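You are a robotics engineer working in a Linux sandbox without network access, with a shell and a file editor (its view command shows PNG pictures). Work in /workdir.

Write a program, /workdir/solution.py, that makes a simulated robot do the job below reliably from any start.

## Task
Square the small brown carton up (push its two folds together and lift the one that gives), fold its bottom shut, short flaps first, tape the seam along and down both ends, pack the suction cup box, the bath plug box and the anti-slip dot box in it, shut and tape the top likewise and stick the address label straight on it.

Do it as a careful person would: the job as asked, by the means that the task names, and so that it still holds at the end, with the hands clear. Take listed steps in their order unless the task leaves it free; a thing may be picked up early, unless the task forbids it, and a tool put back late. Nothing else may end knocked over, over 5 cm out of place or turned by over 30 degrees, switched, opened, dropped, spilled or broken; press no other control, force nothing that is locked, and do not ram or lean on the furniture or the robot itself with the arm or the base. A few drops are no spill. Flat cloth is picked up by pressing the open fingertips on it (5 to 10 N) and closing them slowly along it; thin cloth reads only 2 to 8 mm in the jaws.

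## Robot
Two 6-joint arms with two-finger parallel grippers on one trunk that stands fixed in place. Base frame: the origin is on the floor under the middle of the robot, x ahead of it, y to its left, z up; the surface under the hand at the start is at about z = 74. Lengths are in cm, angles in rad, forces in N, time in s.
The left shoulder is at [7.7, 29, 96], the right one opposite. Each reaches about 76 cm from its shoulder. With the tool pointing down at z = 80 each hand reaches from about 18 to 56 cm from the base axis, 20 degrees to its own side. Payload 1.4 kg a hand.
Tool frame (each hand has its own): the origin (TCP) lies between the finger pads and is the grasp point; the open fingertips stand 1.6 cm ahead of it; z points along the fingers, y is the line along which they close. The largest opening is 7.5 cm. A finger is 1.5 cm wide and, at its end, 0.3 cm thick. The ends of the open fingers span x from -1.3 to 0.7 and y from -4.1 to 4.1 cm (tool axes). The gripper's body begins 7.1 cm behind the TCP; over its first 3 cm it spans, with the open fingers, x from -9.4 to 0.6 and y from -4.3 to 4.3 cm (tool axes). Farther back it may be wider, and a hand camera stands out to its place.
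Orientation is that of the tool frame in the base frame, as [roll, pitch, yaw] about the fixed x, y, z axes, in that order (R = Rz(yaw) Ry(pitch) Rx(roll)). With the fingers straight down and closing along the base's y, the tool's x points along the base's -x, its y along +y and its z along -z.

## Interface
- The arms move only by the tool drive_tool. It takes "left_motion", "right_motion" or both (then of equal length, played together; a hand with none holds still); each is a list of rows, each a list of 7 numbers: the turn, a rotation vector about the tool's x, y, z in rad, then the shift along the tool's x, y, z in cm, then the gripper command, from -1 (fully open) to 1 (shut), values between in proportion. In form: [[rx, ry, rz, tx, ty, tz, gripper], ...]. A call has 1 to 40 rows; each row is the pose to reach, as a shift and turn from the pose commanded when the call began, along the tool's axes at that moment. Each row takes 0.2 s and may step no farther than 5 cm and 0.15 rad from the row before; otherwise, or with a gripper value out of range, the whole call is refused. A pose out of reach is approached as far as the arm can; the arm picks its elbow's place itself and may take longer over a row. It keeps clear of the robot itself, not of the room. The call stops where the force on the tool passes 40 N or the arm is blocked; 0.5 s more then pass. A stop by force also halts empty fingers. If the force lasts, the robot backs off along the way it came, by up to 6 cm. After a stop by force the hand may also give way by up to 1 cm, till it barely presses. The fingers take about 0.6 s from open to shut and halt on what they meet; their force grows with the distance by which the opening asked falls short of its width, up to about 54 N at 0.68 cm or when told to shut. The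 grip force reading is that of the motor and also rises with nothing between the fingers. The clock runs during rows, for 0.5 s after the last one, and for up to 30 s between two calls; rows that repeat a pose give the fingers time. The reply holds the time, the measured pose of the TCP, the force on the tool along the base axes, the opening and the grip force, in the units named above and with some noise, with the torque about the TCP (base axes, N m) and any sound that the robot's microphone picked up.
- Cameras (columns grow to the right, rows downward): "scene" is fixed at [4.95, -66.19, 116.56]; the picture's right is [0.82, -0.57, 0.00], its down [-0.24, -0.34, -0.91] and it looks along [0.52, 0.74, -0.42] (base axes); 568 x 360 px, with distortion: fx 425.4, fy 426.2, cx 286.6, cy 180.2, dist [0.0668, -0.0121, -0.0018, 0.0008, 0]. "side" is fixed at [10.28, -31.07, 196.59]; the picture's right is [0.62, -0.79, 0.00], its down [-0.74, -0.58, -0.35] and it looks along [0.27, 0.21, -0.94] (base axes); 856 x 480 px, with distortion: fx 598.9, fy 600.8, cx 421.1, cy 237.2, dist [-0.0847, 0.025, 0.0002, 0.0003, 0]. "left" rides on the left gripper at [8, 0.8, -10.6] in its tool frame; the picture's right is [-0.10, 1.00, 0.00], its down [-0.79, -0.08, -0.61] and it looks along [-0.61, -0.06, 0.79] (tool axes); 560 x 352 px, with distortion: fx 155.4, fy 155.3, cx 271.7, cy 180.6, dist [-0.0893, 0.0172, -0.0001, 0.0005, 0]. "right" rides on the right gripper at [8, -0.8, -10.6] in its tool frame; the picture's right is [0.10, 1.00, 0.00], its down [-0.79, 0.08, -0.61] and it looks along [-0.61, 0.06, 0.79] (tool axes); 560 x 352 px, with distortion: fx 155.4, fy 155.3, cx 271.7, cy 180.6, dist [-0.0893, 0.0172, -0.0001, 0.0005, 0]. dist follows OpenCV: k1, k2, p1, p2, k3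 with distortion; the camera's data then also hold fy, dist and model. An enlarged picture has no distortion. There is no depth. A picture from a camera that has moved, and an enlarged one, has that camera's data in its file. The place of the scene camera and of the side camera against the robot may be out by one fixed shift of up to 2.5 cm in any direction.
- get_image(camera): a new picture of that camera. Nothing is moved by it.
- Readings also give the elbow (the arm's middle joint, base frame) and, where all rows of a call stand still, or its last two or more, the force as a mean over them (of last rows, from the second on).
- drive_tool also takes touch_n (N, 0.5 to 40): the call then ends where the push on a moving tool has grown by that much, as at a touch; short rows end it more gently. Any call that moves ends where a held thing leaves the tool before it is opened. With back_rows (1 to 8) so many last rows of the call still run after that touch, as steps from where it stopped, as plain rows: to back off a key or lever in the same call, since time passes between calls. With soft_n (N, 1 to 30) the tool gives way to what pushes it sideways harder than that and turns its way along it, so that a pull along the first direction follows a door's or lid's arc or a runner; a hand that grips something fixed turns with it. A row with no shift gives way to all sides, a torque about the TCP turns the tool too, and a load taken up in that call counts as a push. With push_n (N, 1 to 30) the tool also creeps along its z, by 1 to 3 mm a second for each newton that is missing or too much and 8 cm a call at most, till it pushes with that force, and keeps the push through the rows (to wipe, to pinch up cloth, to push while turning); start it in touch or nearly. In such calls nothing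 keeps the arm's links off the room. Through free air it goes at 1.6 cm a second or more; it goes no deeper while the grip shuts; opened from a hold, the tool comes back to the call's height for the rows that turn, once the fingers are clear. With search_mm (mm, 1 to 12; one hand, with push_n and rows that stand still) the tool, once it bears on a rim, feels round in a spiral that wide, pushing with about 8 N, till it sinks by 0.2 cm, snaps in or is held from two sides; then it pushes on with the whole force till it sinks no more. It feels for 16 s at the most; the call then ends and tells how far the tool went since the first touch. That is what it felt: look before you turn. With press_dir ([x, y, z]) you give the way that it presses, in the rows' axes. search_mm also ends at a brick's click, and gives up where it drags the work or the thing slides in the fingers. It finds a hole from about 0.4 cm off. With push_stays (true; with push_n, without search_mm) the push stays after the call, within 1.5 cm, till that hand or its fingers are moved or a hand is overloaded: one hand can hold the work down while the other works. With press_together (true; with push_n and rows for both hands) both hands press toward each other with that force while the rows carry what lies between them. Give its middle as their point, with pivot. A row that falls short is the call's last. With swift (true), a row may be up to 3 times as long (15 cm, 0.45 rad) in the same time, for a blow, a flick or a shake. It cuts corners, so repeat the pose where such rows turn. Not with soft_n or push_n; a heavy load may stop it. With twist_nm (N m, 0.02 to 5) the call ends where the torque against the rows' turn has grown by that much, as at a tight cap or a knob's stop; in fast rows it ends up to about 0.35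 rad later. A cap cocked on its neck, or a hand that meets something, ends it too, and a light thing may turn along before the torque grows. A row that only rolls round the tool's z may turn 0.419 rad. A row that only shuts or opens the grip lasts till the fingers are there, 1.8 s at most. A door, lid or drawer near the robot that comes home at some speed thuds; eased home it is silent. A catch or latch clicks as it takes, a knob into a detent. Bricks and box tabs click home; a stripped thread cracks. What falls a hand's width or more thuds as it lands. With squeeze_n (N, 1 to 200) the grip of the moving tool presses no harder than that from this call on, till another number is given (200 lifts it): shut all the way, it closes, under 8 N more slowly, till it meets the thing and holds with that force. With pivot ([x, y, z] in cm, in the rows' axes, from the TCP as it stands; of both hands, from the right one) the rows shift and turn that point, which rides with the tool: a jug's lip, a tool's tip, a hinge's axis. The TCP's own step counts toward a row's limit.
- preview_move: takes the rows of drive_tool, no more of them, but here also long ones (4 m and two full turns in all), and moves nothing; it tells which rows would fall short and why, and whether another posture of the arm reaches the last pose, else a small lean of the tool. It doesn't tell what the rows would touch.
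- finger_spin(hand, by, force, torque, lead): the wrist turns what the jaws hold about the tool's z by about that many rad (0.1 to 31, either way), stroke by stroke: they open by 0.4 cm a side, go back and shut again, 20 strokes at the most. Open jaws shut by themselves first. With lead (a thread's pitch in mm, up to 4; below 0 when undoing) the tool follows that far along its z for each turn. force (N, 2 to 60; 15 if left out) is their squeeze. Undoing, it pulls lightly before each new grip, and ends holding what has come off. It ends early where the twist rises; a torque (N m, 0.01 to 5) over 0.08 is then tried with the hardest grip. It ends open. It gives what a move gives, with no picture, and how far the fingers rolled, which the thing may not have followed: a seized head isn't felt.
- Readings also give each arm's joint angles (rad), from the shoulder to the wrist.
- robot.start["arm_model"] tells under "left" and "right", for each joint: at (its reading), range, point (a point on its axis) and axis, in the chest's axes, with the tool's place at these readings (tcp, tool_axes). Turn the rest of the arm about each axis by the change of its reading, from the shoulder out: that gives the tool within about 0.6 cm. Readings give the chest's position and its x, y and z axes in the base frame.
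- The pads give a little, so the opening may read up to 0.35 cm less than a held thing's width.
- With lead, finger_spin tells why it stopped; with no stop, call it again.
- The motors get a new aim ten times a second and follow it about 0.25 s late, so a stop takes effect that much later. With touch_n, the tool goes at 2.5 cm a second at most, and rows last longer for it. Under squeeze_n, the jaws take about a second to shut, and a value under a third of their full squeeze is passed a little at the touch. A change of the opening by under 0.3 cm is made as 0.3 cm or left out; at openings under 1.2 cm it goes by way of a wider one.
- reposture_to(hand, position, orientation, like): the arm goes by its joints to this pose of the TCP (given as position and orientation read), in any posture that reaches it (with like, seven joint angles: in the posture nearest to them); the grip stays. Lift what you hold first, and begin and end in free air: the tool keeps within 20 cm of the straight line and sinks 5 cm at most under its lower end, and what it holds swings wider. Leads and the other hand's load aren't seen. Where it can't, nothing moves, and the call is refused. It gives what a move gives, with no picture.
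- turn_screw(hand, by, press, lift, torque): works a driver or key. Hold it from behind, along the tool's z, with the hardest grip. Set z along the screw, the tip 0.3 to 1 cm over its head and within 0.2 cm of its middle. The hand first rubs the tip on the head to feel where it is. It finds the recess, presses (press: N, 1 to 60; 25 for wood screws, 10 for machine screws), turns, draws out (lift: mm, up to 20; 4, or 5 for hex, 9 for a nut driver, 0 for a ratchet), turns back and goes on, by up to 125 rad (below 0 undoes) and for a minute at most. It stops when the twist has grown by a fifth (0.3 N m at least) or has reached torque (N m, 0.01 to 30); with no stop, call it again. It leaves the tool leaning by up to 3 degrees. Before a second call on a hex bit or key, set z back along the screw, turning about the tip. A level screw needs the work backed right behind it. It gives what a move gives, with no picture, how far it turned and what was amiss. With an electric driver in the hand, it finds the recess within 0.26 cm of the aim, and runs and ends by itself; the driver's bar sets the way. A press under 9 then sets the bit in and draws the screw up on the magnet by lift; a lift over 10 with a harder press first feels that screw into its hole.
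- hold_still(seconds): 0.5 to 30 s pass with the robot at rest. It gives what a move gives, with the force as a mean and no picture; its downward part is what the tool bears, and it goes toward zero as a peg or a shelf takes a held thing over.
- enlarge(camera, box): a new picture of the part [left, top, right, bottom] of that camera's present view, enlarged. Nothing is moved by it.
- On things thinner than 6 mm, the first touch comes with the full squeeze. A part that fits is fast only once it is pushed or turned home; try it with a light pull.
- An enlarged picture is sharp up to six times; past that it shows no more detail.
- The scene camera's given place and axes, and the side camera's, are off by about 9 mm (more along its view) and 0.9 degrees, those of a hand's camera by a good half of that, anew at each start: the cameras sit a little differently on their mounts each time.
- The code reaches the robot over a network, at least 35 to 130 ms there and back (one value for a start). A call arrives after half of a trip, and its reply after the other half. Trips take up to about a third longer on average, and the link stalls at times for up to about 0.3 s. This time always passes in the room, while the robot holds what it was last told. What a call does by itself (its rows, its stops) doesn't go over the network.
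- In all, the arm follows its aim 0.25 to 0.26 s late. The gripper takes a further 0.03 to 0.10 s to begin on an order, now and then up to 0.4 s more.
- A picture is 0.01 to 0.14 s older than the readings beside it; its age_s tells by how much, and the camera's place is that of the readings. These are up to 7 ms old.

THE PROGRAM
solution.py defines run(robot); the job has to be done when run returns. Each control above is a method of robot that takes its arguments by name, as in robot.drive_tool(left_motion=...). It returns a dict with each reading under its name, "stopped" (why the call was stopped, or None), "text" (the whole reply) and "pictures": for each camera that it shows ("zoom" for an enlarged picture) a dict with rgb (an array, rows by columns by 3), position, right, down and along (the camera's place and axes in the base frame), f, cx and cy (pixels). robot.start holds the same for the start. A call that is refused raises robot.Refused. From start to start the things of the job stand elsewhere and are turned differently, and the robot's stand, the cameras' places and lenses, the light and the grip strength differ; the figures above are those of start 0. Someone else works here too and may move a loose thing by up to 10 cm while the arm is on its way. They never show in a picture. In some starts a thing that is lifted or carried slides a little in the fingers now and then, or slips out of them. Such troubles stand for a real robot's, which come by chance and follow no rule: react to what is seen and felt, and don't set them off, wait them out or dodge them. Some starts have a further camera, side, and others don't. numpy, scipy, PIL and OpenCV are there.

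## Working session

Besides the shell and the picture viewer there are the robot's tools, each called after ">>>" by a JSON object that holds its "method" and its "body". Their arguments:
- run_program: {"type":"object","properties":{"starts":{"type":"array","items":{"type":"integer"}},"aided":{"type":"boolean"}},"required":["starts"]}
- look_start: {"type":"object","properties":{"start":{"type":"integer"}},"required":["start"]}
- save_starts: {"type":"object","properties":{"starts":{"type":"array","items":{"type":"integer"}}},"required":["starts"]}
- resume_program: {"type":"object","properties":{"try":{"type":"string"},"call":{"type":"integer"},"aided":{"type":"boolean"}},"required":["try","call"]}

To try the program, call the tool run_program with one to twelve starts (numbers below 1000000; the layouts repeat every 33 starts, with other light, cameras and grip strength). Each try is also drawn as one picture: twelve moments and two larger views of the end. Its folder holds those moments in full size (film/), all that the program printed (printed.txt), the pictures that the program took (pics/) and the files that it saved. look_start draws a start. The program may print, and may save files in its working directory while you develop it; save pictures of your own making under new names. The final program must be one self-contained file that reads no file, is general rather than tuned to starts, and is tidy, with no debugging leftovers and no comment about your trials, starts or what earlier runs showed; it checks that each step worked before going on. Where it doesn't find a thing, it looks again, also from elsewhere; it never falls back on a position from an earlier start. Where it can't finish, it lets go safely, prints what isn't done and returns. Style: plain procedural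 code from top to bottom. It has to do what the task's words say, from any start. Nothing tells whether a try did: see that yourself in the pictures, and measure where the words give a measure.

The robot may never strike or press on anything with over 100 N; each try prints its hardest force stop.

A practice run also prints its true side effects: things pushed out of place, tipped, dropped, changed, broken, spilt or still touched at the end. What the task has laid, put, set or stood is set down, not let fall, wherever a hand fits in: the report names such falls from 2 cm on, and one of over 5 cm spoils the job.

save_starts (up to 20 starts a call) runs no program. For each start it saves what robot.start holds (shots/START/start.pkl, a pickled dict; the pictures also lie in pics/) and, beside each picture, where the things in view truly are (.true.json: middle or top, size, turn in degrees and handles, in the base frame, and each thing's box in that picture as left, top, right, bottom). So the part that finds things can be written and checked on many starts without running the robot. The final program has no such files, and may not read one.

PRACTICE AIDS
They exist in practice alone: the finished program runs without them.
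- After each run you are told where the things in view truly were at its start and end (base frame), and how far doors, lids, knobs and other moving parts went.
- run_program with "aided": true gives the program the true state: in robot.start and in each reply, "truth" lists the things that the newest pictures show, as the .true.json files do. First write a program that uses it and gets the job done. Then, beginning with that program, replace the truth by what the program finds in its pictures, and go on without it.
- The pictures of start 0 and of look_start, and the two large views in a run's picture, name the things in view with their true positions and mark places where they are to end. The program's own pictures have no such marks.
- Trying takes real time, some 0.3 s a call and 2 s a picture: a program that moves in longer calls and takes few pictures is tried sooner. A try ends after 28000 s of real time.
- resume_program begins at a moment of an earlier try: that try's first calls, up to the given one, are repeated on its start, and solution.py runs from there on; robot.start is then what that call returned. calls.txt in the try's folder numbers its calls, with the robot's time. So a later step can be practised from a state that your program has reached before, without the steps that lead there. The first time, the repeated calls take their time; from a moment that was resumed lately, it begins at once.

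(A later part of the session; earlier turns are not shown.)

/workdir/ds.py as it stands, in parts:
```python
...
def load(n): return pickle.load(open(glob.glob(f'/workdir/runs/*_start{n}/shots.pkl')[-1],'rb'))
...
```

```bash
cd /workdir && grep -n "" runs/089_start394/log.txt | cut -c1-260 | sed -n 1,200p | grep -n -A60 "short bottom" | head -90; cat dev.py | head -120
```

```text
28:28:! ==== 2 fold the short bottom flaps t142 ck s2 call 56
29-29:! places 20 [42. -8. 46.] 4.0 [ 42. -10.  40.] 4.0
30-30:! pinch 4.7 left [0, 3.5, -30, 1] 15 [42. -8. 46.]
31-31:#63 t165 pinched L p[33.6 -1.  91.8] e[ 0.2 -0.5  0.8] a1.6 F[ 0 -2 -2] g0.2
32-32:#64 t173 set L p[45.2 -0.2 97.6] e[ 0.   0.2 -0.2] a0.4 F[ 3 -3  1] g0.2
33-33:   wall 72 |   1   0   0   2 | [41.  -6.3 86.7] yaw 46 tip 0
34-34:#70 see carton [40.9 -6.3] [46. 72. -0.  3. -3.  4.  0.] err [-0.  -0.1] [ 0  0 -1  3 -3  3] s81 n285 d0.07 [75, 27]
35-35:#74 see carton [41.  -6.4] [46. 71. -1.  3. -1.  4.  0.] err [-0.  -0.1] [ 0  0 -2  3  0  3] s93 n307 d0.07 [87, 29]
36-36:! short 1.00 (-3.5, -1, 12, 0, 0) (-3.5, -1, 12, 20, 5)
37-37:  flap 15: -1 -2 13 10 lag [0.3 0.8] F [5.1 5.3] [0.2 0.3]
38-38:  flap 30: -3 -5 21 16 lag [0.5 1.1] F [6.1 6.9] [0.1 0.3]
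39-39:  flap 30: -3 -4 27 22 lag [0.3 0. ] F [6.6 6.9] [-0.4  0.8]
40-40:  flap 45: -7 -8 40 37 lag [0.5 0.2] F [7.6 7.1] [-0.5  0.8]
41-41:  flap 60: -5 -6 61 55 lag [0.7 1.1] F [7.7 6.6] [-1.1  1.4]
42-42:  flap 60: -5 -7 62 55 lag [0.5 0.9] F [7.8 6.2] [-1.1  1.4]
43-43:  flap 75: -2 -5 75 66 lag [0.4 0.3] F [7.9 6.2] [-1.5  1.3]
44-44:  flap 90: -0 -2 86 85 lag [0.9 0.2] F [8.2 5.9] [-1.5  1.6]
45-45:  flap 110: 1 -2 89 112 lag [1.7 0.5] F [10.7  5.6] [-1.5  1.6]
46-46:  flap 110: 3 -2 94 116 lag [1.5 0.2] F [12.2  5.1] [-1.3  1.7]
47-47:  flap 110: 3 -2 94 116 lag [1.5 0.1] F [13.3  4.7] [-1.3  1.7]
48-48:  flap 110: 4 -2 98 114 lag [1.7 0.1] F [12.9  4.4] [-1.2  1.9]
49-49:  flap 130: 4 -2 99 137 lag [2.7 0.4] F [14.9  4.4] [-1.1  2. ]
50-50:   #94 drive_tool stopped in row 2 (left hand): the force on the tool passed its limit at 97 N (the readings are from after the stop); the commanded pose is now the measured one
51:51:!! FAILED fold the short bottom flaps something blocks the short flaps
52-52:!! recover the right hand finds no free way
53-53:!! recover the left hand finds no free way
54-54:#102 see carton [38.8 -4.2] [46. 86. -1.  2. 60. 60. -0.] err [-0. -0.] [   0   -1   -2    3 -102  -77] s81 n221 d0.08 [74, 23]
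55-55:#102 see carton [38.8 -4.2] [46. 86. -1.  2. 60. 56. -0.] err [-0.  -0.1] [   0    0   -2    3 -102  -80] s83 n221 d0.08
56-56:! short 1.26 (-3.5, -1, 12, 0, 0) (-3.5, -1, 0, 20, 0)
57:57:!! FAILED fold the short bottom flaps the left hand finds no free way
58-58:!! recover the right hand finds no free way
59-59:!! recover the left hand finds no free way
60-60:#111 see carton [38.7 -4.2] [46. 86. -1.  2. 59. 59. -0.] err [-0.1 -0.1] [   0   -1   -2    3 -107  -77] s81 n217 d0.08 [74, 30]
61-61:#111 see carton [38.7 -4.2] [46. 86. -1.  2. 59. 61. -0.] err [-0.1 -0.1] [   0   -1   -2    3 -107  -75] s81 n217 d0.08
62-62:! short 1.23 (-3.5, -1, 12, 0, 0) (-3.5, -1, 0, 20, 0)
63:63:!! FAILED fold the short bottom flaps the left hand finds no free way
64-64:!! recover the right hand finds no free way
65-65:!! recover the left hand finds no free way
66-66:#120 see carton [38.7 -4.2] [46. 86. -1.  2. 57. 57. -0.] err [-0.  -0.1] [   0   -1   -2    3 -105  -78] s78 n214 d0.08 [70, 30]
67-67:#120 see carton [38.7 -4.1] [46. 86. -1.  2. 57. 53. -0.] err [-0.1 -0. ] [   0   -1   -2    3 -105  -82] s77 n213 d0.08
68-68:! short 1.23 (-3.5, -1, 12, 0, 0) (-3.5, -1, 0, 20, 0)
69:69:!! FAILED fold the short bottom flaps the left hand finds no free way
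70-70:!! recover the right hand finds no free way
71-71:!! recover the left hand finds no free way
72-72:#129 see carton [38.5 -4.1] [46. 86. -1.  2. 56. 47. -0.] err [-0.1 -0.1] [   0   -1   -2    3 -108  -87] s76 n205 d0.08 [69, 33]
73-73:#129 see carton [38.5 -4.1] [46. 86. -2.  2. 56. 39. -0.] err [-0.1 -0.1] [   0   -1   -2    4 -108  -95] s78 n212 d0.08
74-74:! short 1.24 (-3.5, -1, 12, 0, 0) (-3.5, -1, 0, 20, 0)
75:75:!! FAILED fold the short bottom flaps the left hand finds no free way
76-76:!! recover the right hand finds no free way
77-77:!! recover the left hand finds no free way
78-78:#138 see carton [38. -4.] [45. 86. -2.  2. 56. 44. -0.] err [-0.1 -0.1] [   0   -1   -2    3 -106  -83] s82 n200 d0.09 [75, 26]
79-79:#138 see carton [38. -4.] [45. 86. -2.  2. 56. 45. -0.] err [-0.1 -0.1] [   0   -1   -2    4 -106  -83] s83 n199 d0.09
80-80:! short 1.23 (-3.5, -1, 12, 0, 0) (-3.5, -1, 0, 20, 0)
81:81:!! FAILED fold the short bottom flaps the left hand finds no free way
82-82:!! recover the right hand finds no free way
83-83:!! recover the left hand finds no free way
84-84:#147 see carton [37.2 -3.6] [44. 86. -2.  2. 55. 51. -0.] err [-0.1 -0.1] [   0   -1   -2    4 -103  -70] s80 n204 d0.08 [73, 26]
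85:85:! LEFT ['fold the short bottom flaps']
86-86:real time 935 s, calls 147, sim 410 s

# ======== DEV HARNESS ========
import pickle, os, time, sys, traceback
np.set_printoptions(precision=2, suppress=True, linewidth=200)
_LOG = []
DRY = os.environ.get('DRY')
_REC = []
def log(*a):
    _LOG.append(" ".join(("%.2f" % x) if isinstance(x, float) else str(x) for x in a))
class Dev:
    def __init__(self, robot, n=0):
        self.r = robot; self.n = n; self.start = robot.start; self.Refused = robot.Refused
        self.truth = {t["name"].replace("small brown carton ", ""): t for t in robot.start.get("truth", [])}
        self.t = robot.start.get("time", 0)
    def __getattr__(self, name):
        f = getattr(self.r, name)
        def call(**kw):
            self.n += 1
            r = f(**kw)
            if "truth" in r:
                self.truth = {t["name"].replace("small brown carton ", ""): t for t in r["truth"]}
            self.t = r.get("time", self.t)
            _REC.append((self.n, name, {k: v for k, v in kw.items() if "motion" not in k}, {k: v for k, v in r.items() if k != "pictures"}, {h: S["aim"][h].copy() for h in S.get("aim", {})}))
            extra = [l for l in r["text"].split("\n") if l.split(":")[0] not in ("time", "chest position", "chest axes", "head pan, tilt") and not l.startswith(("left_", "right_")) and "joints allow" not in l and "stops so far" not in l]
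            if name not in ("enlarge", "get_image", "preview_move") and extra:
                log("   #%d" % self.n, name, " | ".join(extra)[:260])
            return r
        return call
def state(robot, tag="", hands=HANDS):
    out = "#%d t%.0f %s" % (robot.n, robot.t, tag)
    for h in hands:
        P, A = S["pose"][h], S["aim"][h]
        out += " %s p%s e%s a%.1f F%s g%.1f" % (h[0].upper(), P[:3, 3].round(1), (P[:3, 3] - A[:3, 3]).round(1), math.degrees(apart(P, A)[1]), S["force"][h].round(0).astype(int), S["gap"][h])
    log(out)
def angles(robot):
    T = robot.truth
    g = lambda k: "%4.0f" % T[k]["now"] if k in T else "   ?"
    ins = T.get("inside", {})
    log("     wall", g("left wall"), g("right wall"), "| bot LRFB", *[g(s + " bottom flap") for s in ("left", "right", "front", "back")], "| top", *[g(s + " top flap") for s in ("left", "right", "front", "back")], "| in", ins.get("top"), ins.get("yaw"))
def dev_project(cam, P):
    d = np.atleast_2d(P) - cam["position"]
    z = d @ cam["along"]
    return np.c_[cam["f"] * (d @ cam["right"]) / z + cam["cx"], cam["f"] * (d @ cam["down"]) / z + cam["cy"]], z
def snap(robot, tag, centre=None, size=22, cams=("scene",)):
    for c in cams:
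        if c in HANDS:
            pic = robot.get_image(camera=c)["pictures"][c]
        else:
            cam = S["dev_cams"].get(c)
            if cam is None: continue
            uv, z = dev_project(cam, centre if centre is not None else S["dev_centre"])
            r = cam["f"] * size / z[0]
            H, W = cam["shape"][:2]
            box = [max(0, uv[0, 0] - r), max(0, uv[0, 1] - r * .62), min(W, uv[0, 0] + r), min(H, uv[0, 1] + r * .62)]
            try:
                pic = robot.enlarge(camera=c, box=[int(b) for b in box])["pictures"]["zoom"]
            except robot.Refused as e:
                log("snap refused", e); continue
        cv2.imwrite("s%03d_%s_%s.jpg" % (robot.n, tag, c), pic["rgb"][:, :, ::-1], [cv2.IMWRITE_JPEG_QUALITY, 92])
def checkpoint(robot, tag):
    keep = plain_state()
    pickle.dump((robot.n, keep), open("ck_%s.pkl" % tag, "wb"))
    _LOG[-1] += " ck %s call %d" % (tag, robot.n)
def run(robot):
    t0 = time.time()
    if RESUME:
        n, old = pickle.loads(RESUME)
        restore_state(old)
        robot = Dev(robot, n)
        if not robot.truth:
            robot.preview_move(left_motion=[[0, 0, 0, 0, 0, 0, S["grip"]["left"]]])
    else:
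        begin(robot)
        S["dev_cams"] = {c: dict({k: v for k, v in p.items() if k != "rgb"}, shape=p["rgb"].shape) for c, p in robot.start["pictures"].items()}
        robot = Dev(robot)
    try:
        experiment(robot)
    except Exception:
        log(traceback.format_exc()[-900:])
    log("real time %.0f s, calls %d, sim %.0f s" % (time.time() - t0, robot.n, robot.t))
    open("log.txt", "w").write("\n".join(_LOG) + "\n")
    pickle.dump(_REC, open("rec.pkl", "wb"))
def true_flat(robot):
    ins = robot.truth["inside"]
    R = turn(UP, ins["yaw"] + 90)
    p = vec(*ins["top"][:2], 74) + R[:, 0] * 4.5
    return frame(R, p)
def hzoom(robot, tag, hand, centre, size):
    pic = robot.get_image(camera=hand)["pictures"][hand]
    cam = {k: np.array(v) for k, v in pic.items() if k != "rgb"}
    uv, z = dev_project(cam, centre)
    r = cam["f"] * size / z[0]
    H, W = pic["rgb"].shape[:2]
    box = [max(0, uv[0, 0] - r), max(0, uv[0, 1] - r * .62), min(W, uv[0, 0] + r), min(H, uv[0, 1] + r * .62)]
    pic = robot.enlarge(camera=hand, box=[int(b) for b in box])["pictures"]["zoom"]
    cv2.imwrite("s%03d_%s_%s.jpg" % (robot.n, tag, hand), pic["rgb"][:, :, ::-1], [cv2.IMWRITE_JPEG_QUALITY, 92])
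def tr(robot, *names):
    for k, t in robot.truth.items():
        if any(n in k for n in names): log("     ", *[b for a, b in t.items() if a not in ("box", "size")], *(("in carton", at(inv(C), t["centre"]).round(1)) if k in GOODS and (C := true_carton(robot)[0]) is not None else ()))
def true_carton(robot):
    """true carton in the frame of the first half (z to the true bottom, x to the true back), or of the second"""
    T = robot.truth
    th = T["left wall"]["now"] if "left wall" in T else T["right wall"]["now"] if "right wall" in T else 180 - T["back wall"]["now"] if "back wall" in T else S.get("dev_theta", 90)
    S["dev_theta"] = th
    a, b, flaps = [], [], {}
    for s, name in enumerate(("back", "front", "left", "right")):
        if name + " wall" in T: a.append(wall(s, th)[0]); b.append(T[name + " wall"]["centre"])
        for e, end in ((1, "bottom"), (-1, "top")):
            t = T.get("%s %s flap" % (name, end))
            if t:
                flaps[s, e] = t["now"]; h, _, d, _, _ = flap(s, th, t["now"], e)
                a += [h, h + d * 3.8]; b += [t["pivot"], t["centre"]]
    a, b = np.array(a), np.array(b)
    if len(a) < 4: log("true_carton: too few parts"); return None, th, flaps
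    R = Rotation.align_vectors(b - b.mean(0), a - a.mean(0))[0].as_matrix()
    C = frame(R, b.mean(0) - R @ a.mean(0))
    if S.get("lower flaps"):
        return C @ frame(turn((0, 1, 0), 180)), 180 - th, {((1, 0, 2, 3)[s], -e): v for (s, e), v in flaps.items()}
    return C, th, flaps
def carton_state(robot, tag=""):
```

View /workdir/runs/089_start394/film.png

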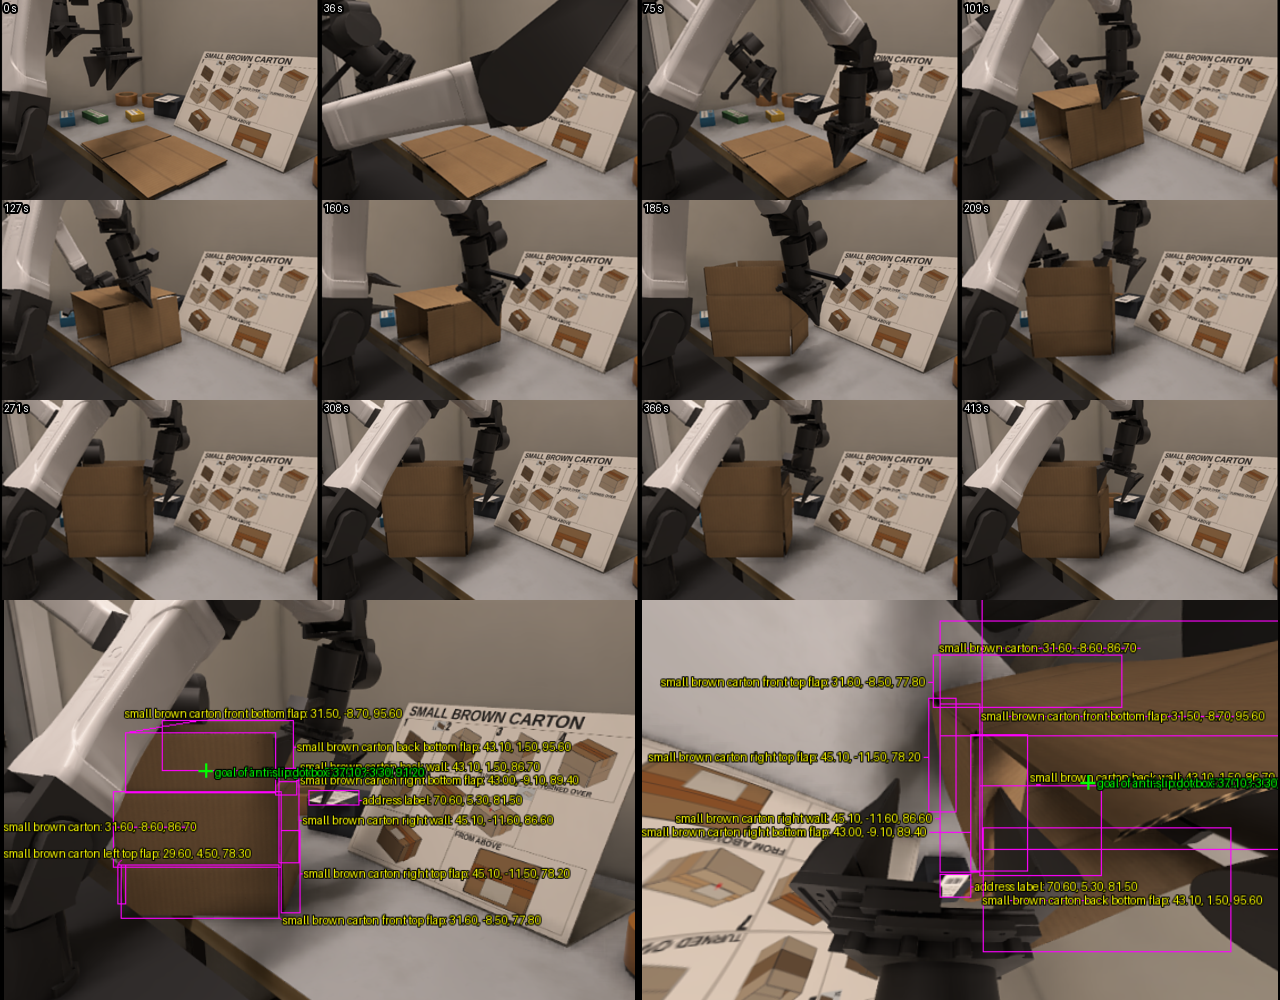

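```bash
cd /workdir && sed -n 1,28p runs/089_start394/log.txt | cut -c1-220; python - <<'E'
import pickle,numpy as np
np.set_printoptions(precision=1,suppress=True,linewidth=200)
R=pickle.load(open('runs/089_start394/rec.pkl','rb'))
for n,name,kw,r,aim in R:
    if 86<=n<=104 and name=='drive_tool':
        print(n,round(r['time'],1),'L',np.array(r['left_position']),'aim',aim['left'][:3,3],'F',np.array(r['left_ft_force']),'| R',np.array(r['right_position']),'F',np.array(r['right_ft_force']),r['stopped'])
E
for f in runs/0[78]*/log.txt; do grep -B3 -m1 "! short" $f | grep "see carton" | tail -1 | sed "s|^|$(basename $(dirname $f)) |" ; done | awk '{print $1,$0}' | sed -E 's/^([^ ]+) .*see carton \[[^]]*\] \[ *[-0-9.]+ +([0-9.]+).*/\1 \2/' | sort -k2 -n | head -40 | tr '\n' ';'
```

```text
! ==== 0 find the things t0 ck s0 call 0
#23 see carton [ 42.2 -15.7] [ -5.   2.  -0.   0.  -0.  -0. -90.] err [-0.2 -0.1] [0 0 0 0 0 0] s92 n1557 d0.24
#23 see gun [ 61.6 -57.4] [-2.] err [-0.5  0. ] [-1] s81 n769 d0.31
#23 see feeder [70.6  5. ] [11.] err [ 0.  -0.3] [0] s76 n876 d0.27
#23 see suction [37.7 27.2] [66.] err [ 0.1 -0. ] [-2] s72 n227 d0.27
#23 see bath pl [58.7 11.7] [72.] err [ 0.  -0.2] [-1] s85 n272 d0.26
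#23 see anti-sl [47.  22.9] [90.] err [ 0.1 -0. ] [-1] s88 n307 d0.26
! ==== 1 square the carton up t46 ck s1 call 23
! places 10 [42. -8. 46.] 2.0 [ 42. -10.  40.] 2.0
! squaring place [ 42. -16.  -5.] [ 42. -16.  -5.] 1.20
! lifting 1.50 {'left': (-1, 0), 'right': (-1, 0)}
  push (12, 10) span 36.53 wall 2 |   0   0   0  -0 | [ 42.5 -13.8  75.6] yaw -5 tip 90
     tips [-1.47 11.7  -0.08] [ -1.33 -24.79   1.73] 0.00
  push (18, 25) span 35.40 wall 16 |   0   0   0  -0 | [ 42.8 -13.5  76.4] yaw -5 tip 90
     tips [-1.42 11.28  0.13] [ -0.68 -23.95   3.43] 0.00
  push (36, 13) span 35.03 wall 33 |   0   0   0  -0 | [ 42.8 -12.6  78.4] yaw -5 tip 90
     tips [-1.48 11.69 -0.09] [ -0.84 -22.51   7.46] 0.00
  push (100, 5) span 24.25 wall 99 |   0   0   0  -0 | [43.5 -5.3 81.9] yaw -5 tip 90
     tips [-1.39 11.95 -0.08] [-1.03 -8.27 13.31] 0.00
  push (45, -3) span 37.31 wall 46 |   0   0   0  -0 | [ 42.9 -11.6  79.8] yaw -5 tip 90
     tips [-1.26 12.37 -0.23] [ -1.11 -23.61   9.64] 0.00
#43 see carton [ 42.7 -11.6] [ -6.  45.  -1.   1.  -0.  -0. -90.] err [-0.2 -0. ] [ 0 -1 -1  1  0  0] s85 n265 d0.09 [79, 23]
! bend 1.50 (-1, 10) (-1, 15)
  hook 102 lead 0.0 wall 91 |   ?   0   0  -0 | [43.5 -5.2 82. ] yaw -5 tip 90
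  hook 102 lead 1.1 wall 101 |   ?   0   0  -0 | [43.6 -4.1 81.9] yaw -5 tip 90
  hook 142 lead 0.0 wall 135 |   0   0   0  -0 | [44.2  0.8 79.7] yaw -5 tip 90
#56 see carton [43.7 -4.6] [ -5.  88.  -1.   1.  -1.  -1. -90.] err [-0.1  0.1] [ 0  0 -1  1 -1 -1] s84 n344 d0.08 [79, 77]
! ==== 2 fold the short bottom flaps t142 ck s2 call 56
86 207.7 L [30.4 -0.5 95.1] aim [30.8 -0.8 93.7] F [0.3 3.4 7.5] | R [ 44.5 -15.   95.6] F [-5.  -2.6  2.8] None
87 208.8 L [30.5 -0.9 93.7] aim [30.3 -1.3 93.9] F [1.  3.2 9.7] | R [ 45.2 -15.1  94.1] F [-6.5 -2.5  3.3] None
88 210.1 L [30.9 -0.5 92.6] aim [29.6 -0.8 91.9] F [-0.1 -1.4 13.8] | R [ 45.3 -14.7  92.5] F [-0.8  0.4  4.1] None
89 211.3 L [30.6 -0.5 92.1] aim [29.2  1.3 89.7] F [-0.7 -0.8 20.4] | R [ 45.5 -15.1  90.9] F [0.9 3.3 4.6] None
90 212.2 L [30.7 -0.2 91.7] aim [27.5  2.1 87.7] F [ 0.6 -0.7 23.1] | R [ 45.5 -14.7  90.7] F [4.1 1.9 6.4] None
91 213.1 L [30.5 -0.1 91.6] aim [27.1  2.3 86.9] F [-0.2 -0.9 24. ] | R [ 45.4 -14.7  90.7] F [-2.5 -0.4  3.9] None
92 214.0 L [30.8  0.4 91. ] aim [26.6  2.7 86.5] F [-0.2 -0.4 22.8] | R [ 45.4 -14.6  90.8] F [0.4 0.8 3. ] None
93 215.2 L [31.   0.8 90.7] aim [26.3  3.3 86. ] F [-0.7 -1.5 28.2] | R [ 45.9 -15.2  89.2] F [-0.8  1.6  4.2] None
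94 216.5 L [28.2  2.8 84.8] aim [24.7  5.1 84.6] F [ 0.7 -0.1  1.3] | R [ 44.1 -14.8  88.7] F [-1.5  1.  -0.3] stopped in row 2 (left hand): the force on the tool passed its limit at 97 N (the readings are from after the stop); the commanded pose is now the measured one
95 217.9 L [28.2  2.8 84.8] aim [28.3  2.9 84.8] F [ 0.5  0.  -0.2] | R [ 44.3 -14.9  88.8] F [-2.5  2.  -0.4] None
96 225.2 L [28.2  2.8 84.8] aim [28.3  2.9 84.8] F [ 1.  -0.5  0.1] | R [ 44.3 -14.8  88.8] F [-2.6 -0.3 -0.7] None
97 229.8 L [28.5  2.6 85. ] aim [28.3  2.9 84.8] F [ 0.4 -0.7 -0.2] | R [ 44.3 -14.8  88.8] F [-2.9 -0.4 -1.1] None
98 235.8 L [28.4  2.7 85. ] aim [28.6  2.6 85.1] F [ 0.7  0.  -0.8] | R [ 44.3 -14.8  88.8] F [-2.5  1.2 -0.6] None
103 250.4 L [28.2  2.7 85. ] aim [28.5  2.7 85. ] F [ 2.3 -1.9 -1.6] | R [ 44.3 -14.8  88.9] F [-2.8 -0.6  1.8] None
104 253.9 L [28.2  2.7 85. ] aim [28.3  2.8 85.2] F [ 2.  -1.7 -1. ] | R [ 44.2 -14.6  88.9] F [1.2 0.1 1.7] None
075_start280 71.;089_start394 71.;073_start229 73.;080_start318 73.;073_start219 76.;083_start341 77.;070_start145 80.;070_start148 80.;071_start177 80.;073_start209 80.;073_start223 81.;073_start225 81.;080_start326 81.;080_start310 82.;084_start393 82.;070_start146 83.;073_start224 83.;070_start142 84.;071_start169 84.;071_start171 84.;071_start172 84.;071_start173 84.;073_start212 84.;073_start228 84.;074_start251 84.;075_start264 84.;075_start271 84.;080_start301 84.;080_start307 84.;080_start317 84.;084_start369 84.;084_start375 84.;084_start377 84.;084_start383 84.;070_start139 85.;071_start183 85.;074_start240 85.;074_start245 85.;075_start284 85.;084_start372 85.;
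```

```bash
cd /workdir && cat src/38_square.py; sed -n 120,200p dev.py
```

```text
# ---------------------------------------------------------------- squaring up
# The floor frame lies under the middle of the lying carton's lower wall, with y toward the left fold.

WING = vec(-3.8, 0, -2.1)  # a point on the fingers' slanting edge


def floor_frame(place, theta):
    return on_table(place) @ frame(None, (0, WIDE / 2 * cos(theta), 0))


def on_fold(F, hold, y, z, lean):
    """The shut fingers with their flat side toward a fold."""
    sign, slant = hold
    return F @ tool((-1, y, z), (sin(slant), sin(lean) * cos(slant), -cos(lean) * cos(slant)), (sign, 0, 0), TIP)


def hook(F, hold, theta, off=(0, 0, 0)):
    """The right fingers' slanting edge on the carton's upper right corner."""
    lean, slant = np.interp(theta, (50, 80, 100), (20, 0, -12)), hold[1]
    corner = vec(0, -LONG / 2 - CARD - WIDE * cos(theta), 0.6 + WIDE * sin(theta))
    return F @ tool(corner + off, (sin(slant), sin(lean) * cos(slant), -cos(lean) * cos(slant)), (0, -1, 0), WING)


def squaring_poses(work, hand, F, hold):
    """The poses that bound what a hand does in one of the works of squaring up."""
    push = F[:3, 1] * 25
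    if hand == "left" and work == "bend":
        return [on_fold(F, hold, y, z, -50) for y, z in ((11.4, 0), (18, 5.5), (26, 11))]
    if hand == "left":
        return [on_fold(F, hold, 13, 5, -35), on_fold(F, hold, 12, 0, -45), bearing(hand, on_fold(F, hold, 12, 0, -35), -push)]
    if work == "bend":
        return [hook(F, hold, 45, (0, -3, 0)), hook(F, hold, 70, (0, -1.5, 1)), hook(F, hold, 100), hook(F, hold, 140)]
    return [on_fold(F, hold, -28, 0, 0), bearing(hand, on_fold(F, hold, -26, 0, 0), push), on_fold(F, hold, -9, 14, 0), on_fold(F, hold, -24, 9, 0)]


def plan_squaring(work, F):
    """The room to spare for a work and the best hold of each hand; a fold slips off fingers whose slanting edge lies low."""
    far, found = fixtures("table"), {}
    for hand in HANDS:
        liked, best = 17 * (work == "bend" and hand == "right"), (-99.0,)
        holds = [(sign, slant) for sign, slant in product((-1, 1), range(-30, 41, 5)) if sign * slant <= 10 or (work, hand) != ("lift", "right")]
        for hold in sorted(holds, key=lambda hold: abs(hold[1] - liked)):
            if 1.5 - abs(hold[1] - liked) / 50 > best[0]:
                spare = min(1.5, *[margin(hand, T, far) for T in squaring_poses(work, hand, F, hold)])
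                best = max(best, (spare - abs(hold[1] - liked) / 50, spare, hold))
        found[hand] = best
    return min(spare for _, spare, _ in found.values()), {hand: hold for hand, (_, _, hold) in found.items()}


def squaring_place():
    """The nearest place where the flat carton can well be squared and stood up."""
    here, others, next_places, best = numbers_of("carton")[PLACE], fixtures("table"), work_places([closing_room]), (-99.0,)
    for off in sorted(product(range(-15, 10, 3), range(-12, 28, 3), range(-30, 31, 10)), key=lambda off: np.linalg.norm(off / vec(1, 1, 3))):
        place, cost = here + off, np.linalg.norm(off / vec(1, 1, 3)) / 25 + 0.45 * any(off)
        F = floor_frame(place, 2)
        tests = (lambda: min(over_table(at(F, ((0, 13, 0), (0, -28, 0)))).min() - 6, over_table(place) - 9) / 2,
                 lambda: carton_clearance(resting(place, LYING, 2), 2, others) + 0.5 * (1 + (not any(off))), lambda: plan_squaring("lift", F)[0],
                 lambda: plan_squaring("bend", F)[0], lambda: pinch_room(resting((*F[:2, 3], place[2]), LYING, 90), next_places) - 0.4)
        spare = 1.2
        for test in tests:
            if spare - cost > best[0]:
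                spare = min(spare, test())
        if spare - cost > best[0]:
            best = spare - cost, place
            S["dev"] = spare  #DEV
    log("! squaring place", here.round(), best[1].round(), float(S["dev"]))  #DEV
    return best[1]


def drag_carton(robot, place):
    """Press the fingertips of both hands on the flat carton and slide it to a place."""
    here, far, above = numbers_of("carton")[PLACE].copy(), fixtures("table"), 3.5 + WIDE * sin(carton()[1])

    def pressing(press, t, height=0.0):
        return tip_at(at(on_table(here + (place - here) * t, height), press[0]), press[1])

    def choice(hand):
        """A hand's best few ways to press, each with its worth and the balls of the arm at its start and its end."""
        options = [((x, y * np.sign(ARM_BASE[hand][1]), 1.2), R) for x in (0, -8, 8) for y in (13, 8) for R in leanings(45)]
        rated = [(min(1.5, *[margin(hand, pressing(press, t), far) for t in (0, 1)]) - press[1][2, 2] + abs(press[0][1]) / 10 - abs(press[0][0]) / 40, press) for press in options]
        return [(worth, press, [balls(hand, pressing(press, t)) for t in (0, 1)]) for worth, press in sorted(rated, key=lambda pair: -pair[0])[:30] if worth > 0]

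    pairs = [(left[0] + right[0] + min(5.0, *map(between, left[2], right[2])), dict(left=left[1], right=right[1])) for left, right in product(*map(choice, HANDS))]
    if not pairs:
        raise Failed("the carton is out of reach")
    presses = max(pairs, key=lambda pair: pair[0])[1]
    log("! drag", *[np.r_[p[0][:2], p[1][:, 2].round(1)] for p in presses.values()])  #DEV
    clear_away(robot, [bulk(resting(here + (place - here) * t, LYING, 2), 2) for t in (0.3, 0.65, 1)])
    travel_both(robot, {hand: pressing(presses[hand], 0, above) for hand in HANDS}, dict.fromkeys(HANDS, SHUT))
    confirm(robot, "carton")
    paths = []
    for hand, press in presses.items():
        pull = 3 * unit(pressing(press, 1, 1e-6)[:3, 3] - pressing(press, 0)[:3, 3])
        paths.append([pressing(press, 0)] + [bearing(hand, pressing(press, t), pull * (t > 0) - UP * 9) for t in np.linspace(0, 1.1, 12)] + [pressing(press, 1.1, above)])
    move_both(robot, *paths, cm=1.2)
    unmoved, numbers_of("carton")[PLACE] = numbers_of("carton").copy(), place
    look(robot, "carton", [unmoved])


def lift_fold(robot):
    """Push the flat carton's folds together and lift the right one as it gives."""
    F = floor_frame(numbers_of("carton"), carton()[1])
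    spare, holds = plan_squaring("lift", F)
    log("! lifting", float(spare), holds)  #DEV
    if spare < -0.5:
        raise Failed("the carton's folds are out of reach")
    clear_away(robot, cubes(balls("left", on_fold(F, holds["left"], 13, 0, -35))) + [block(F, (HIGH + WIDE + 4, LONG + 8, WIDE))])
    travel_both(robot, {"left": on_fold(F, holds["left"], 13, 5, -35), "right": on_fold(F, holds["right"], -28, 5, 0)}, dict.fromkeys(HANDS, SHUT))
    confirm(robot, "carton")
    F = floor_frame(numbers_of("carton"), carton()[1]) @ frame(None, (0, 0.8, 0))

    def pushing(theta, force, left=-35, right=0, lift=0.0):
        """The left fingers stand on the table as a stop."""
        y, z = -LONG / 2 - WIDE * cos(theta), WIDE * sin(theta)
        _, inward, up = force * unit((0, LONG + WIDE * cos(theta), z))
        return (bearing("left", on_fold(F, holds["left"], LONG / 2 + 0.4, 0, left), F[:3, 1] * (2.5 - inward) - UP * np.interp(inward, (3, 10), (4.7, 7.5))),
                bearing("right", on_fold(F, holds["right"], y - 0.7, max(0, z - 1.2) + lift, right), F[:3, 1] * inward - UP * (up if theta else 2)))

    def push(*keys, lift=0.0):
        """Gives the distance between the fingertips and the height of the right one."""
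        if move_both(robot, *zip(*[pushing(*key, lift=lift) for key in keys]), cm=0.8, rad=0.04)["stopped"]:
            raise Failed("the hands were stopped on the folds")
        left, right = (at(S["pose"][hand], TIP) for hand in HANDS)
        carton_state(robot, "push %s span %.2f" % (keys[-1][:2], np.linalg.norm(left - right)))  #DEV
        log("     tips", at(inv(F), left), at(inv(F), right), float(lift))  #DEV
        if keys[-1][0] < 20 and np.linalg.norm(left - right) < LONG + WIDE - 4:
            raise Failed("the fingers slipped off the folds")
        return np.linalg.norm(left - right), right[2] - TABLE

    move_both(robot, [on_fold(F, holds["left"], 11.6, 0.5, -35), pushing(0, 2.5)[0]], [on_fold(F, holds["right"], -28.5, z, 0) for z in (0.5, -0.5)], cm=1.5)
    span, height = push((0, 3), (0, 3), (0, 8), (12, 10))
    flat, lift = span + WIDE * (1 - cos(carton()[1])), np.clip(1.6 - height, 0, 1.5)
    for left in (-35, -30, -38) if flat > LONG + WIDE - 1.5 else ():
        height = push((12, 10), (12, 25, left, -12), (13, 25, left, 3), (18, 25, left, -8), lift=lift)[1]
        lift = min(2.5, lift + max(0, 3 - height) / 2)
        if push((20, 25, left, -5), (24, 22), (30, 18), (36, 13), lift=lift)[0] < flat - 0.7:
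            push((45, 10, -45), (60, 7, -45), (75, 6, -45), (90, 5, -45), (100, 5, -45))
            wait(robot, 3)
            push((85, 1, -45), (70, 0, -45), (55, -1, -45), (45, -3, -45))
            break
        push((12, 10))
    else:
        move_both(robot, [on_fold(F, holds["left"], 13, 2, -35)], [on_fold(F, holds["right"], -28.5, 1, 0)], cm=1.0)
    unopened = numbers_of("carton").copy()
    numbers_of("carton")[[0, 1, THETA]] = *at(F, (0, -WIDE / 2 * cos(47), 0))[:2], 47
    look(robot, "carton", [unopened])


def bend_over(robot):
    """Push the opened carton well past square, so that it springs back to about square."""
    theta = carton()[1]
    F = floor_frame(numbers_of("carton"), theta)
    spare, holds = plan_squaring("bend", F)
    left, right = holds["left"], holds["right"]
    log("! bend", float(spare), left, right)  #DEV

    def push(first, last, count=10):
        """Goes between two pairs of angle and lead; gives how far the fingers stand ahead of the corner's place, and above it."""
        path = []
        for a, lead in np.linspace(first, last, count):
            force = F[:3, 1] * np.interp(a, (50, 95, 110), (1, 2.5, 1)) - UP * np.interp(a, (50, 85, 100, 120, 150), (0, 1, 7, 6, 4))
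            path.append(bearing("right", hook(F, right, a, vec(0, 1.6, 0.35) * lead), force, WING))
        move(robot, "right", *path, cm=0.9)
        carton_state(robot, "hook %d lead %.1f" % last)  #DEV
        return (at(S["pose"]["right"], WING) - at(hook(F, right, last[0]), WING)) @ F[:3, 1:3]

    travel(robot, "left", on_fold(F, left, 13, 1, -50), SHUT)
    travel(robot, "right", hook(F, right, theta, (0, -3, 2)), SHUT)
    stop = bearing("left", on_fold(F, left, 11.4, 0, -50), -F[:3, 1] - UP * 3)
    move_both(robot, [on_fold(F, left, 11.8, 0.2, -50), stop], [hook(F, right, theta, (0, -3, 0)), hook(F, right, theta)], cm=1)
    ahead, above = push((theta, 0), (102, 0))
    lag = np.clip(above - ahead, 0, 3.5)  # the fingers rise where the corner slides back along their edge
    if lag > 0.5 and push((98, lag), (102, lag), 3)[0] < -1:
        move(robot, "right", hook(F, right, theta, (0, -3, 3)), cm=1.2)
        raise Failed("the carton does not give")
    move(robot, "left", on_fold(F, left, 18, 5.5, -50), on_fold(F, left, 26, 11, -50))
    push((106, lag), (142, 0))
    wait(robot, 2)
    move(robot, "right", *[hook(F, right, a, vec(0, -1.5, 1) * min(1, (140 - a) / 60)) for a in range(140, 69, -5)], cm=0.9)
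    numbers_of("carton")[[0, 1, THETA]] = *F[:2, 3], 86
    look(robot, "carton", [carton_but(THETA, 60)])


def square_up(robot):
    look(robot, "carton")
    for _ in range(4 if carton()[1] < 30 else 0):
        place = squaring_place()
        if np.allclose(place, numbers_of("carton")[PLACE]):
            break
        drag_carton(robot, place)
    if carton()[1] < 30:
        lift_fold(robot)
    for _ in range(2):
        if 30 <= carton()[1] < 80:
            bend_over(robot)
    if abs(carton()[1] - 90) > 16:
        raise Failed("the carton does not stay square")
def carton_state(robot, tag=""):
    if not robot.truth: return None, 90, {}
    C, th, fl = true_carton(robot)
    g = lambda e: " ".join("%3.0f" % fl[s, e] if (s, e) in fl else "  ?" for s in SIDES)
    low = max([abs(v - S.get("lower flaps", 0)) for (s, e), v in fl.items() if e < 0] + [0])
    log("  %s wall %.0f | %s |%s" % (tag, th, g(1), " LOW " + g(-1) if low > 6 else ""), *(() if C is None else (C[:3, 3].round(1), "yaw %.0f tip %.0f" % (yaw_of(C[:3, 1]) - 90, math.degrees(math.acos(C[2, 2]))))))
    return C, th, fl
def jmove(robot, hand, *poses, **kw):
    path, A = [], S["aim"][hand]
    for T in poses:
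        if slack(hand, T) < 0: log("SLACK", hand, slack(hand, T), joints(hand, T))
        path += joint_path(hand, A, T); A = T
    return drive(robot, {hand: path}, **kw)
def both(robot, L, R, cm=2.5, rad=0.11, **kw):
    pl, pr = [S["aim"]["left"]], [S["aim"]["right"]]
    for A, B in zip(L, R):
        n = max(len(line(pl[-1], A, cm, rad)), len(line(pr[-1], B, cm, rad)))
        pl += line(pl[-1], A, cm, rad, n); pr += line(pr[-1], B, cm, rad, n)
    return drive(robot, {"left": pl[1:], "right": pr[1:]}, **kw)
class Fixed:
    def __init__(self, *blocks): self.blocks = list(blocks)
    def __call__(self, numbers): return self.blocks
def room0():
    S["things"] = {}; S.pop("room", None)
    for name, numbers in (("suction cup box", (30.2, 14.2, -61)), ("bath plug box", (47.3, 17.1, 116)), ("anti-slip dot box", (32.8, 26.1, 164))):
        add_thing(name, goods_shape(name), numbers)
    for name, b in {"table": block(frame(None, (50, 0, 64)), (200, 200, 20)), "feeder": block(frame(turn(UP, -78), (64.1, 15, 77.7)), (12, 11.8, 7.5)), "wall": block(frame(None, (30, 59, 100)), (200, 20, 200)),
        "leaflet": block(frame(turn(UP, 3) @ turn((0, 1, 0), 27), (66.5, -14, 87)), (1, 42, 30))}.items():
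        add_thing(name, Fixed(b), ())
    S.setdefault("load", {})
def true_numbers(robot, tag=""):
    C, th, fl = carton_state(robot, tag)
    if C is None: return None
    old = numbers_of("carton"); R = C[:3, :3] @ turn((0, 1, 0), old[8]).T
    if R[2, 2] < 0.95: log("!! posture is off", R[2, 2]); return None
    return vec(C[0, 3], C[1, 3], yaw_of(R[:, 0]), th, *[fl.get((s, 1), old[4 + s]) for s in SIDES], old[8])
def see_carton(robot, tag=""):
    n = true_numbers(robot, tag)
    if n is not None and not (DRY and "carton" in S["things"]):
        if "carton" in S["things"]: _LOG[-1] += " off %s" % (numbers_of("carton") - n)[:3].round(1)
        add_thing("carton", carton_shape, n)
def skew0():
    set_skew("left", skew_for("left", [0.4, 0.6, -0.6, -4.0, -1.3, 1.3], vec(0, -0.4, -0.1)))
    set_skew("right", skew_for("right", [0.1, 0, 1.0, -0.2, -0.8, -0.5], vec(0, -0.3, -0.2)))
def gun_state(robot, key):
    B = S["B"]; G = inv(B) @ S["pose"]["right"] @ inv(S["held"]["right"]["grip"])
    t = robot.truth.get("blue tape gun", {}); c = at(B @ G, (-3.6, -0.75, 2.9)); i = robot.truth.get("inside", {})
    log("#%d" % robot.n, "roll", np.round(key, 1), "->", at(G, ROLLER).round(1), "%.0f" % math.degrees(math.atan2(G[0, 0], -G[2, 0])), *(("gun", (B[:3, :3].T @ (vec(*t["centre"]) - c)).round(1)) if t else ()), *(("box", at(inv(B), i["top"])[:2].round(1)) if i else ()))
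def boxes_state(robot):
    C = true_carton(robot)[0] if robot.truth else None
    if C is not None: log("  boxes", *["%s %s %.0f" % (k[:4], at(inv(C), t["centre"]).round(1), wrap(t["yaw"] - yaw_of(C[:3, 1]), 180)) for k, t in robot.truth.items() if k in GOODS and np.abs(at(inv(C), t['centre'])[:2]).max() < 12])


def true_look(robot, *names):
    if "carton" in names: see_carton(robot)
    for k in names:
        if k in GOODS and k in robot.truth and not DRY: t = robot.truth[k]; log("      believed - true", numbers_of(k) - (*t["centre"][:2], t["yaw"])); numbers_of(k)[:] = *t["centre"][:2], t["yaw"]
def look_from(robot, hand, target, side, dist=22):
    best = None
    for R in leanings(75, range(0, 360, 20)):
        v = R @ vec(-0.61, 0, 0.79)
        for d in (dist, dist + 6):
            T = frame(R, target + unit(side) * d - R @ vec(8, 0, -10.6)); w = -v @ unit(side)
            if w > 0.85 and (best is None or w > best[0]) and margin(hand, T, room(), None, 7.5) > 2 and between(balls(hand, T), standing(other(hand))) > 3: best = w, T
    travel(robot, hand, best[1])
def begin_step(robot, title):
    S["step"] = [s[0] for s in steps()].index(title)
    if "carton" in S["things"]: S["dev_centre"] = carton()[0][:3, 3]
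    log("! ====", S["step"], title, "t%.0f" % robot.t)
    if not DRY: checkpoint(robot, "s%d" % S["step"])
def true_place(robot, name):
    T = robot.truth
    if name == "carton": return true_numbers(robot)
    if name in GOODS and name in T: return vec(*T[name]["centre"][:2], T[name]["yaw"])
    if name == "gun" and "blue tape gun" in T: t = T["blue tape gun"]; return vec(*at(on_table((*t["centre"][:2], t["yaw"])), (3.6, .75, 0))[:2], t["yaw"])
    if name == "feeder" and "address label" in T: t = T["address label"]; return vec(*t["centre"][:2], t["yaw"] + 90)
def plain_state():
    strip = lambda k, t: dict(t, shape=None if k in GOODS or k == "in hand" else t["shape"].__name__)
    return dict(S, views={}, things={k: strip(k, t) for k, t in S["things"].items()}, held={h: strip(t["name"], t) for h, t in S["held"].items()})
def restore_state(old):
    S.clear(); S["first corner"] = None; S.update(homes={"gun": old["gun's place"]} if "gun's place" in old else {}, stuck=set(), heard=[], astray=dict.fromkeys(HANDS, False)); S.update(old)
```

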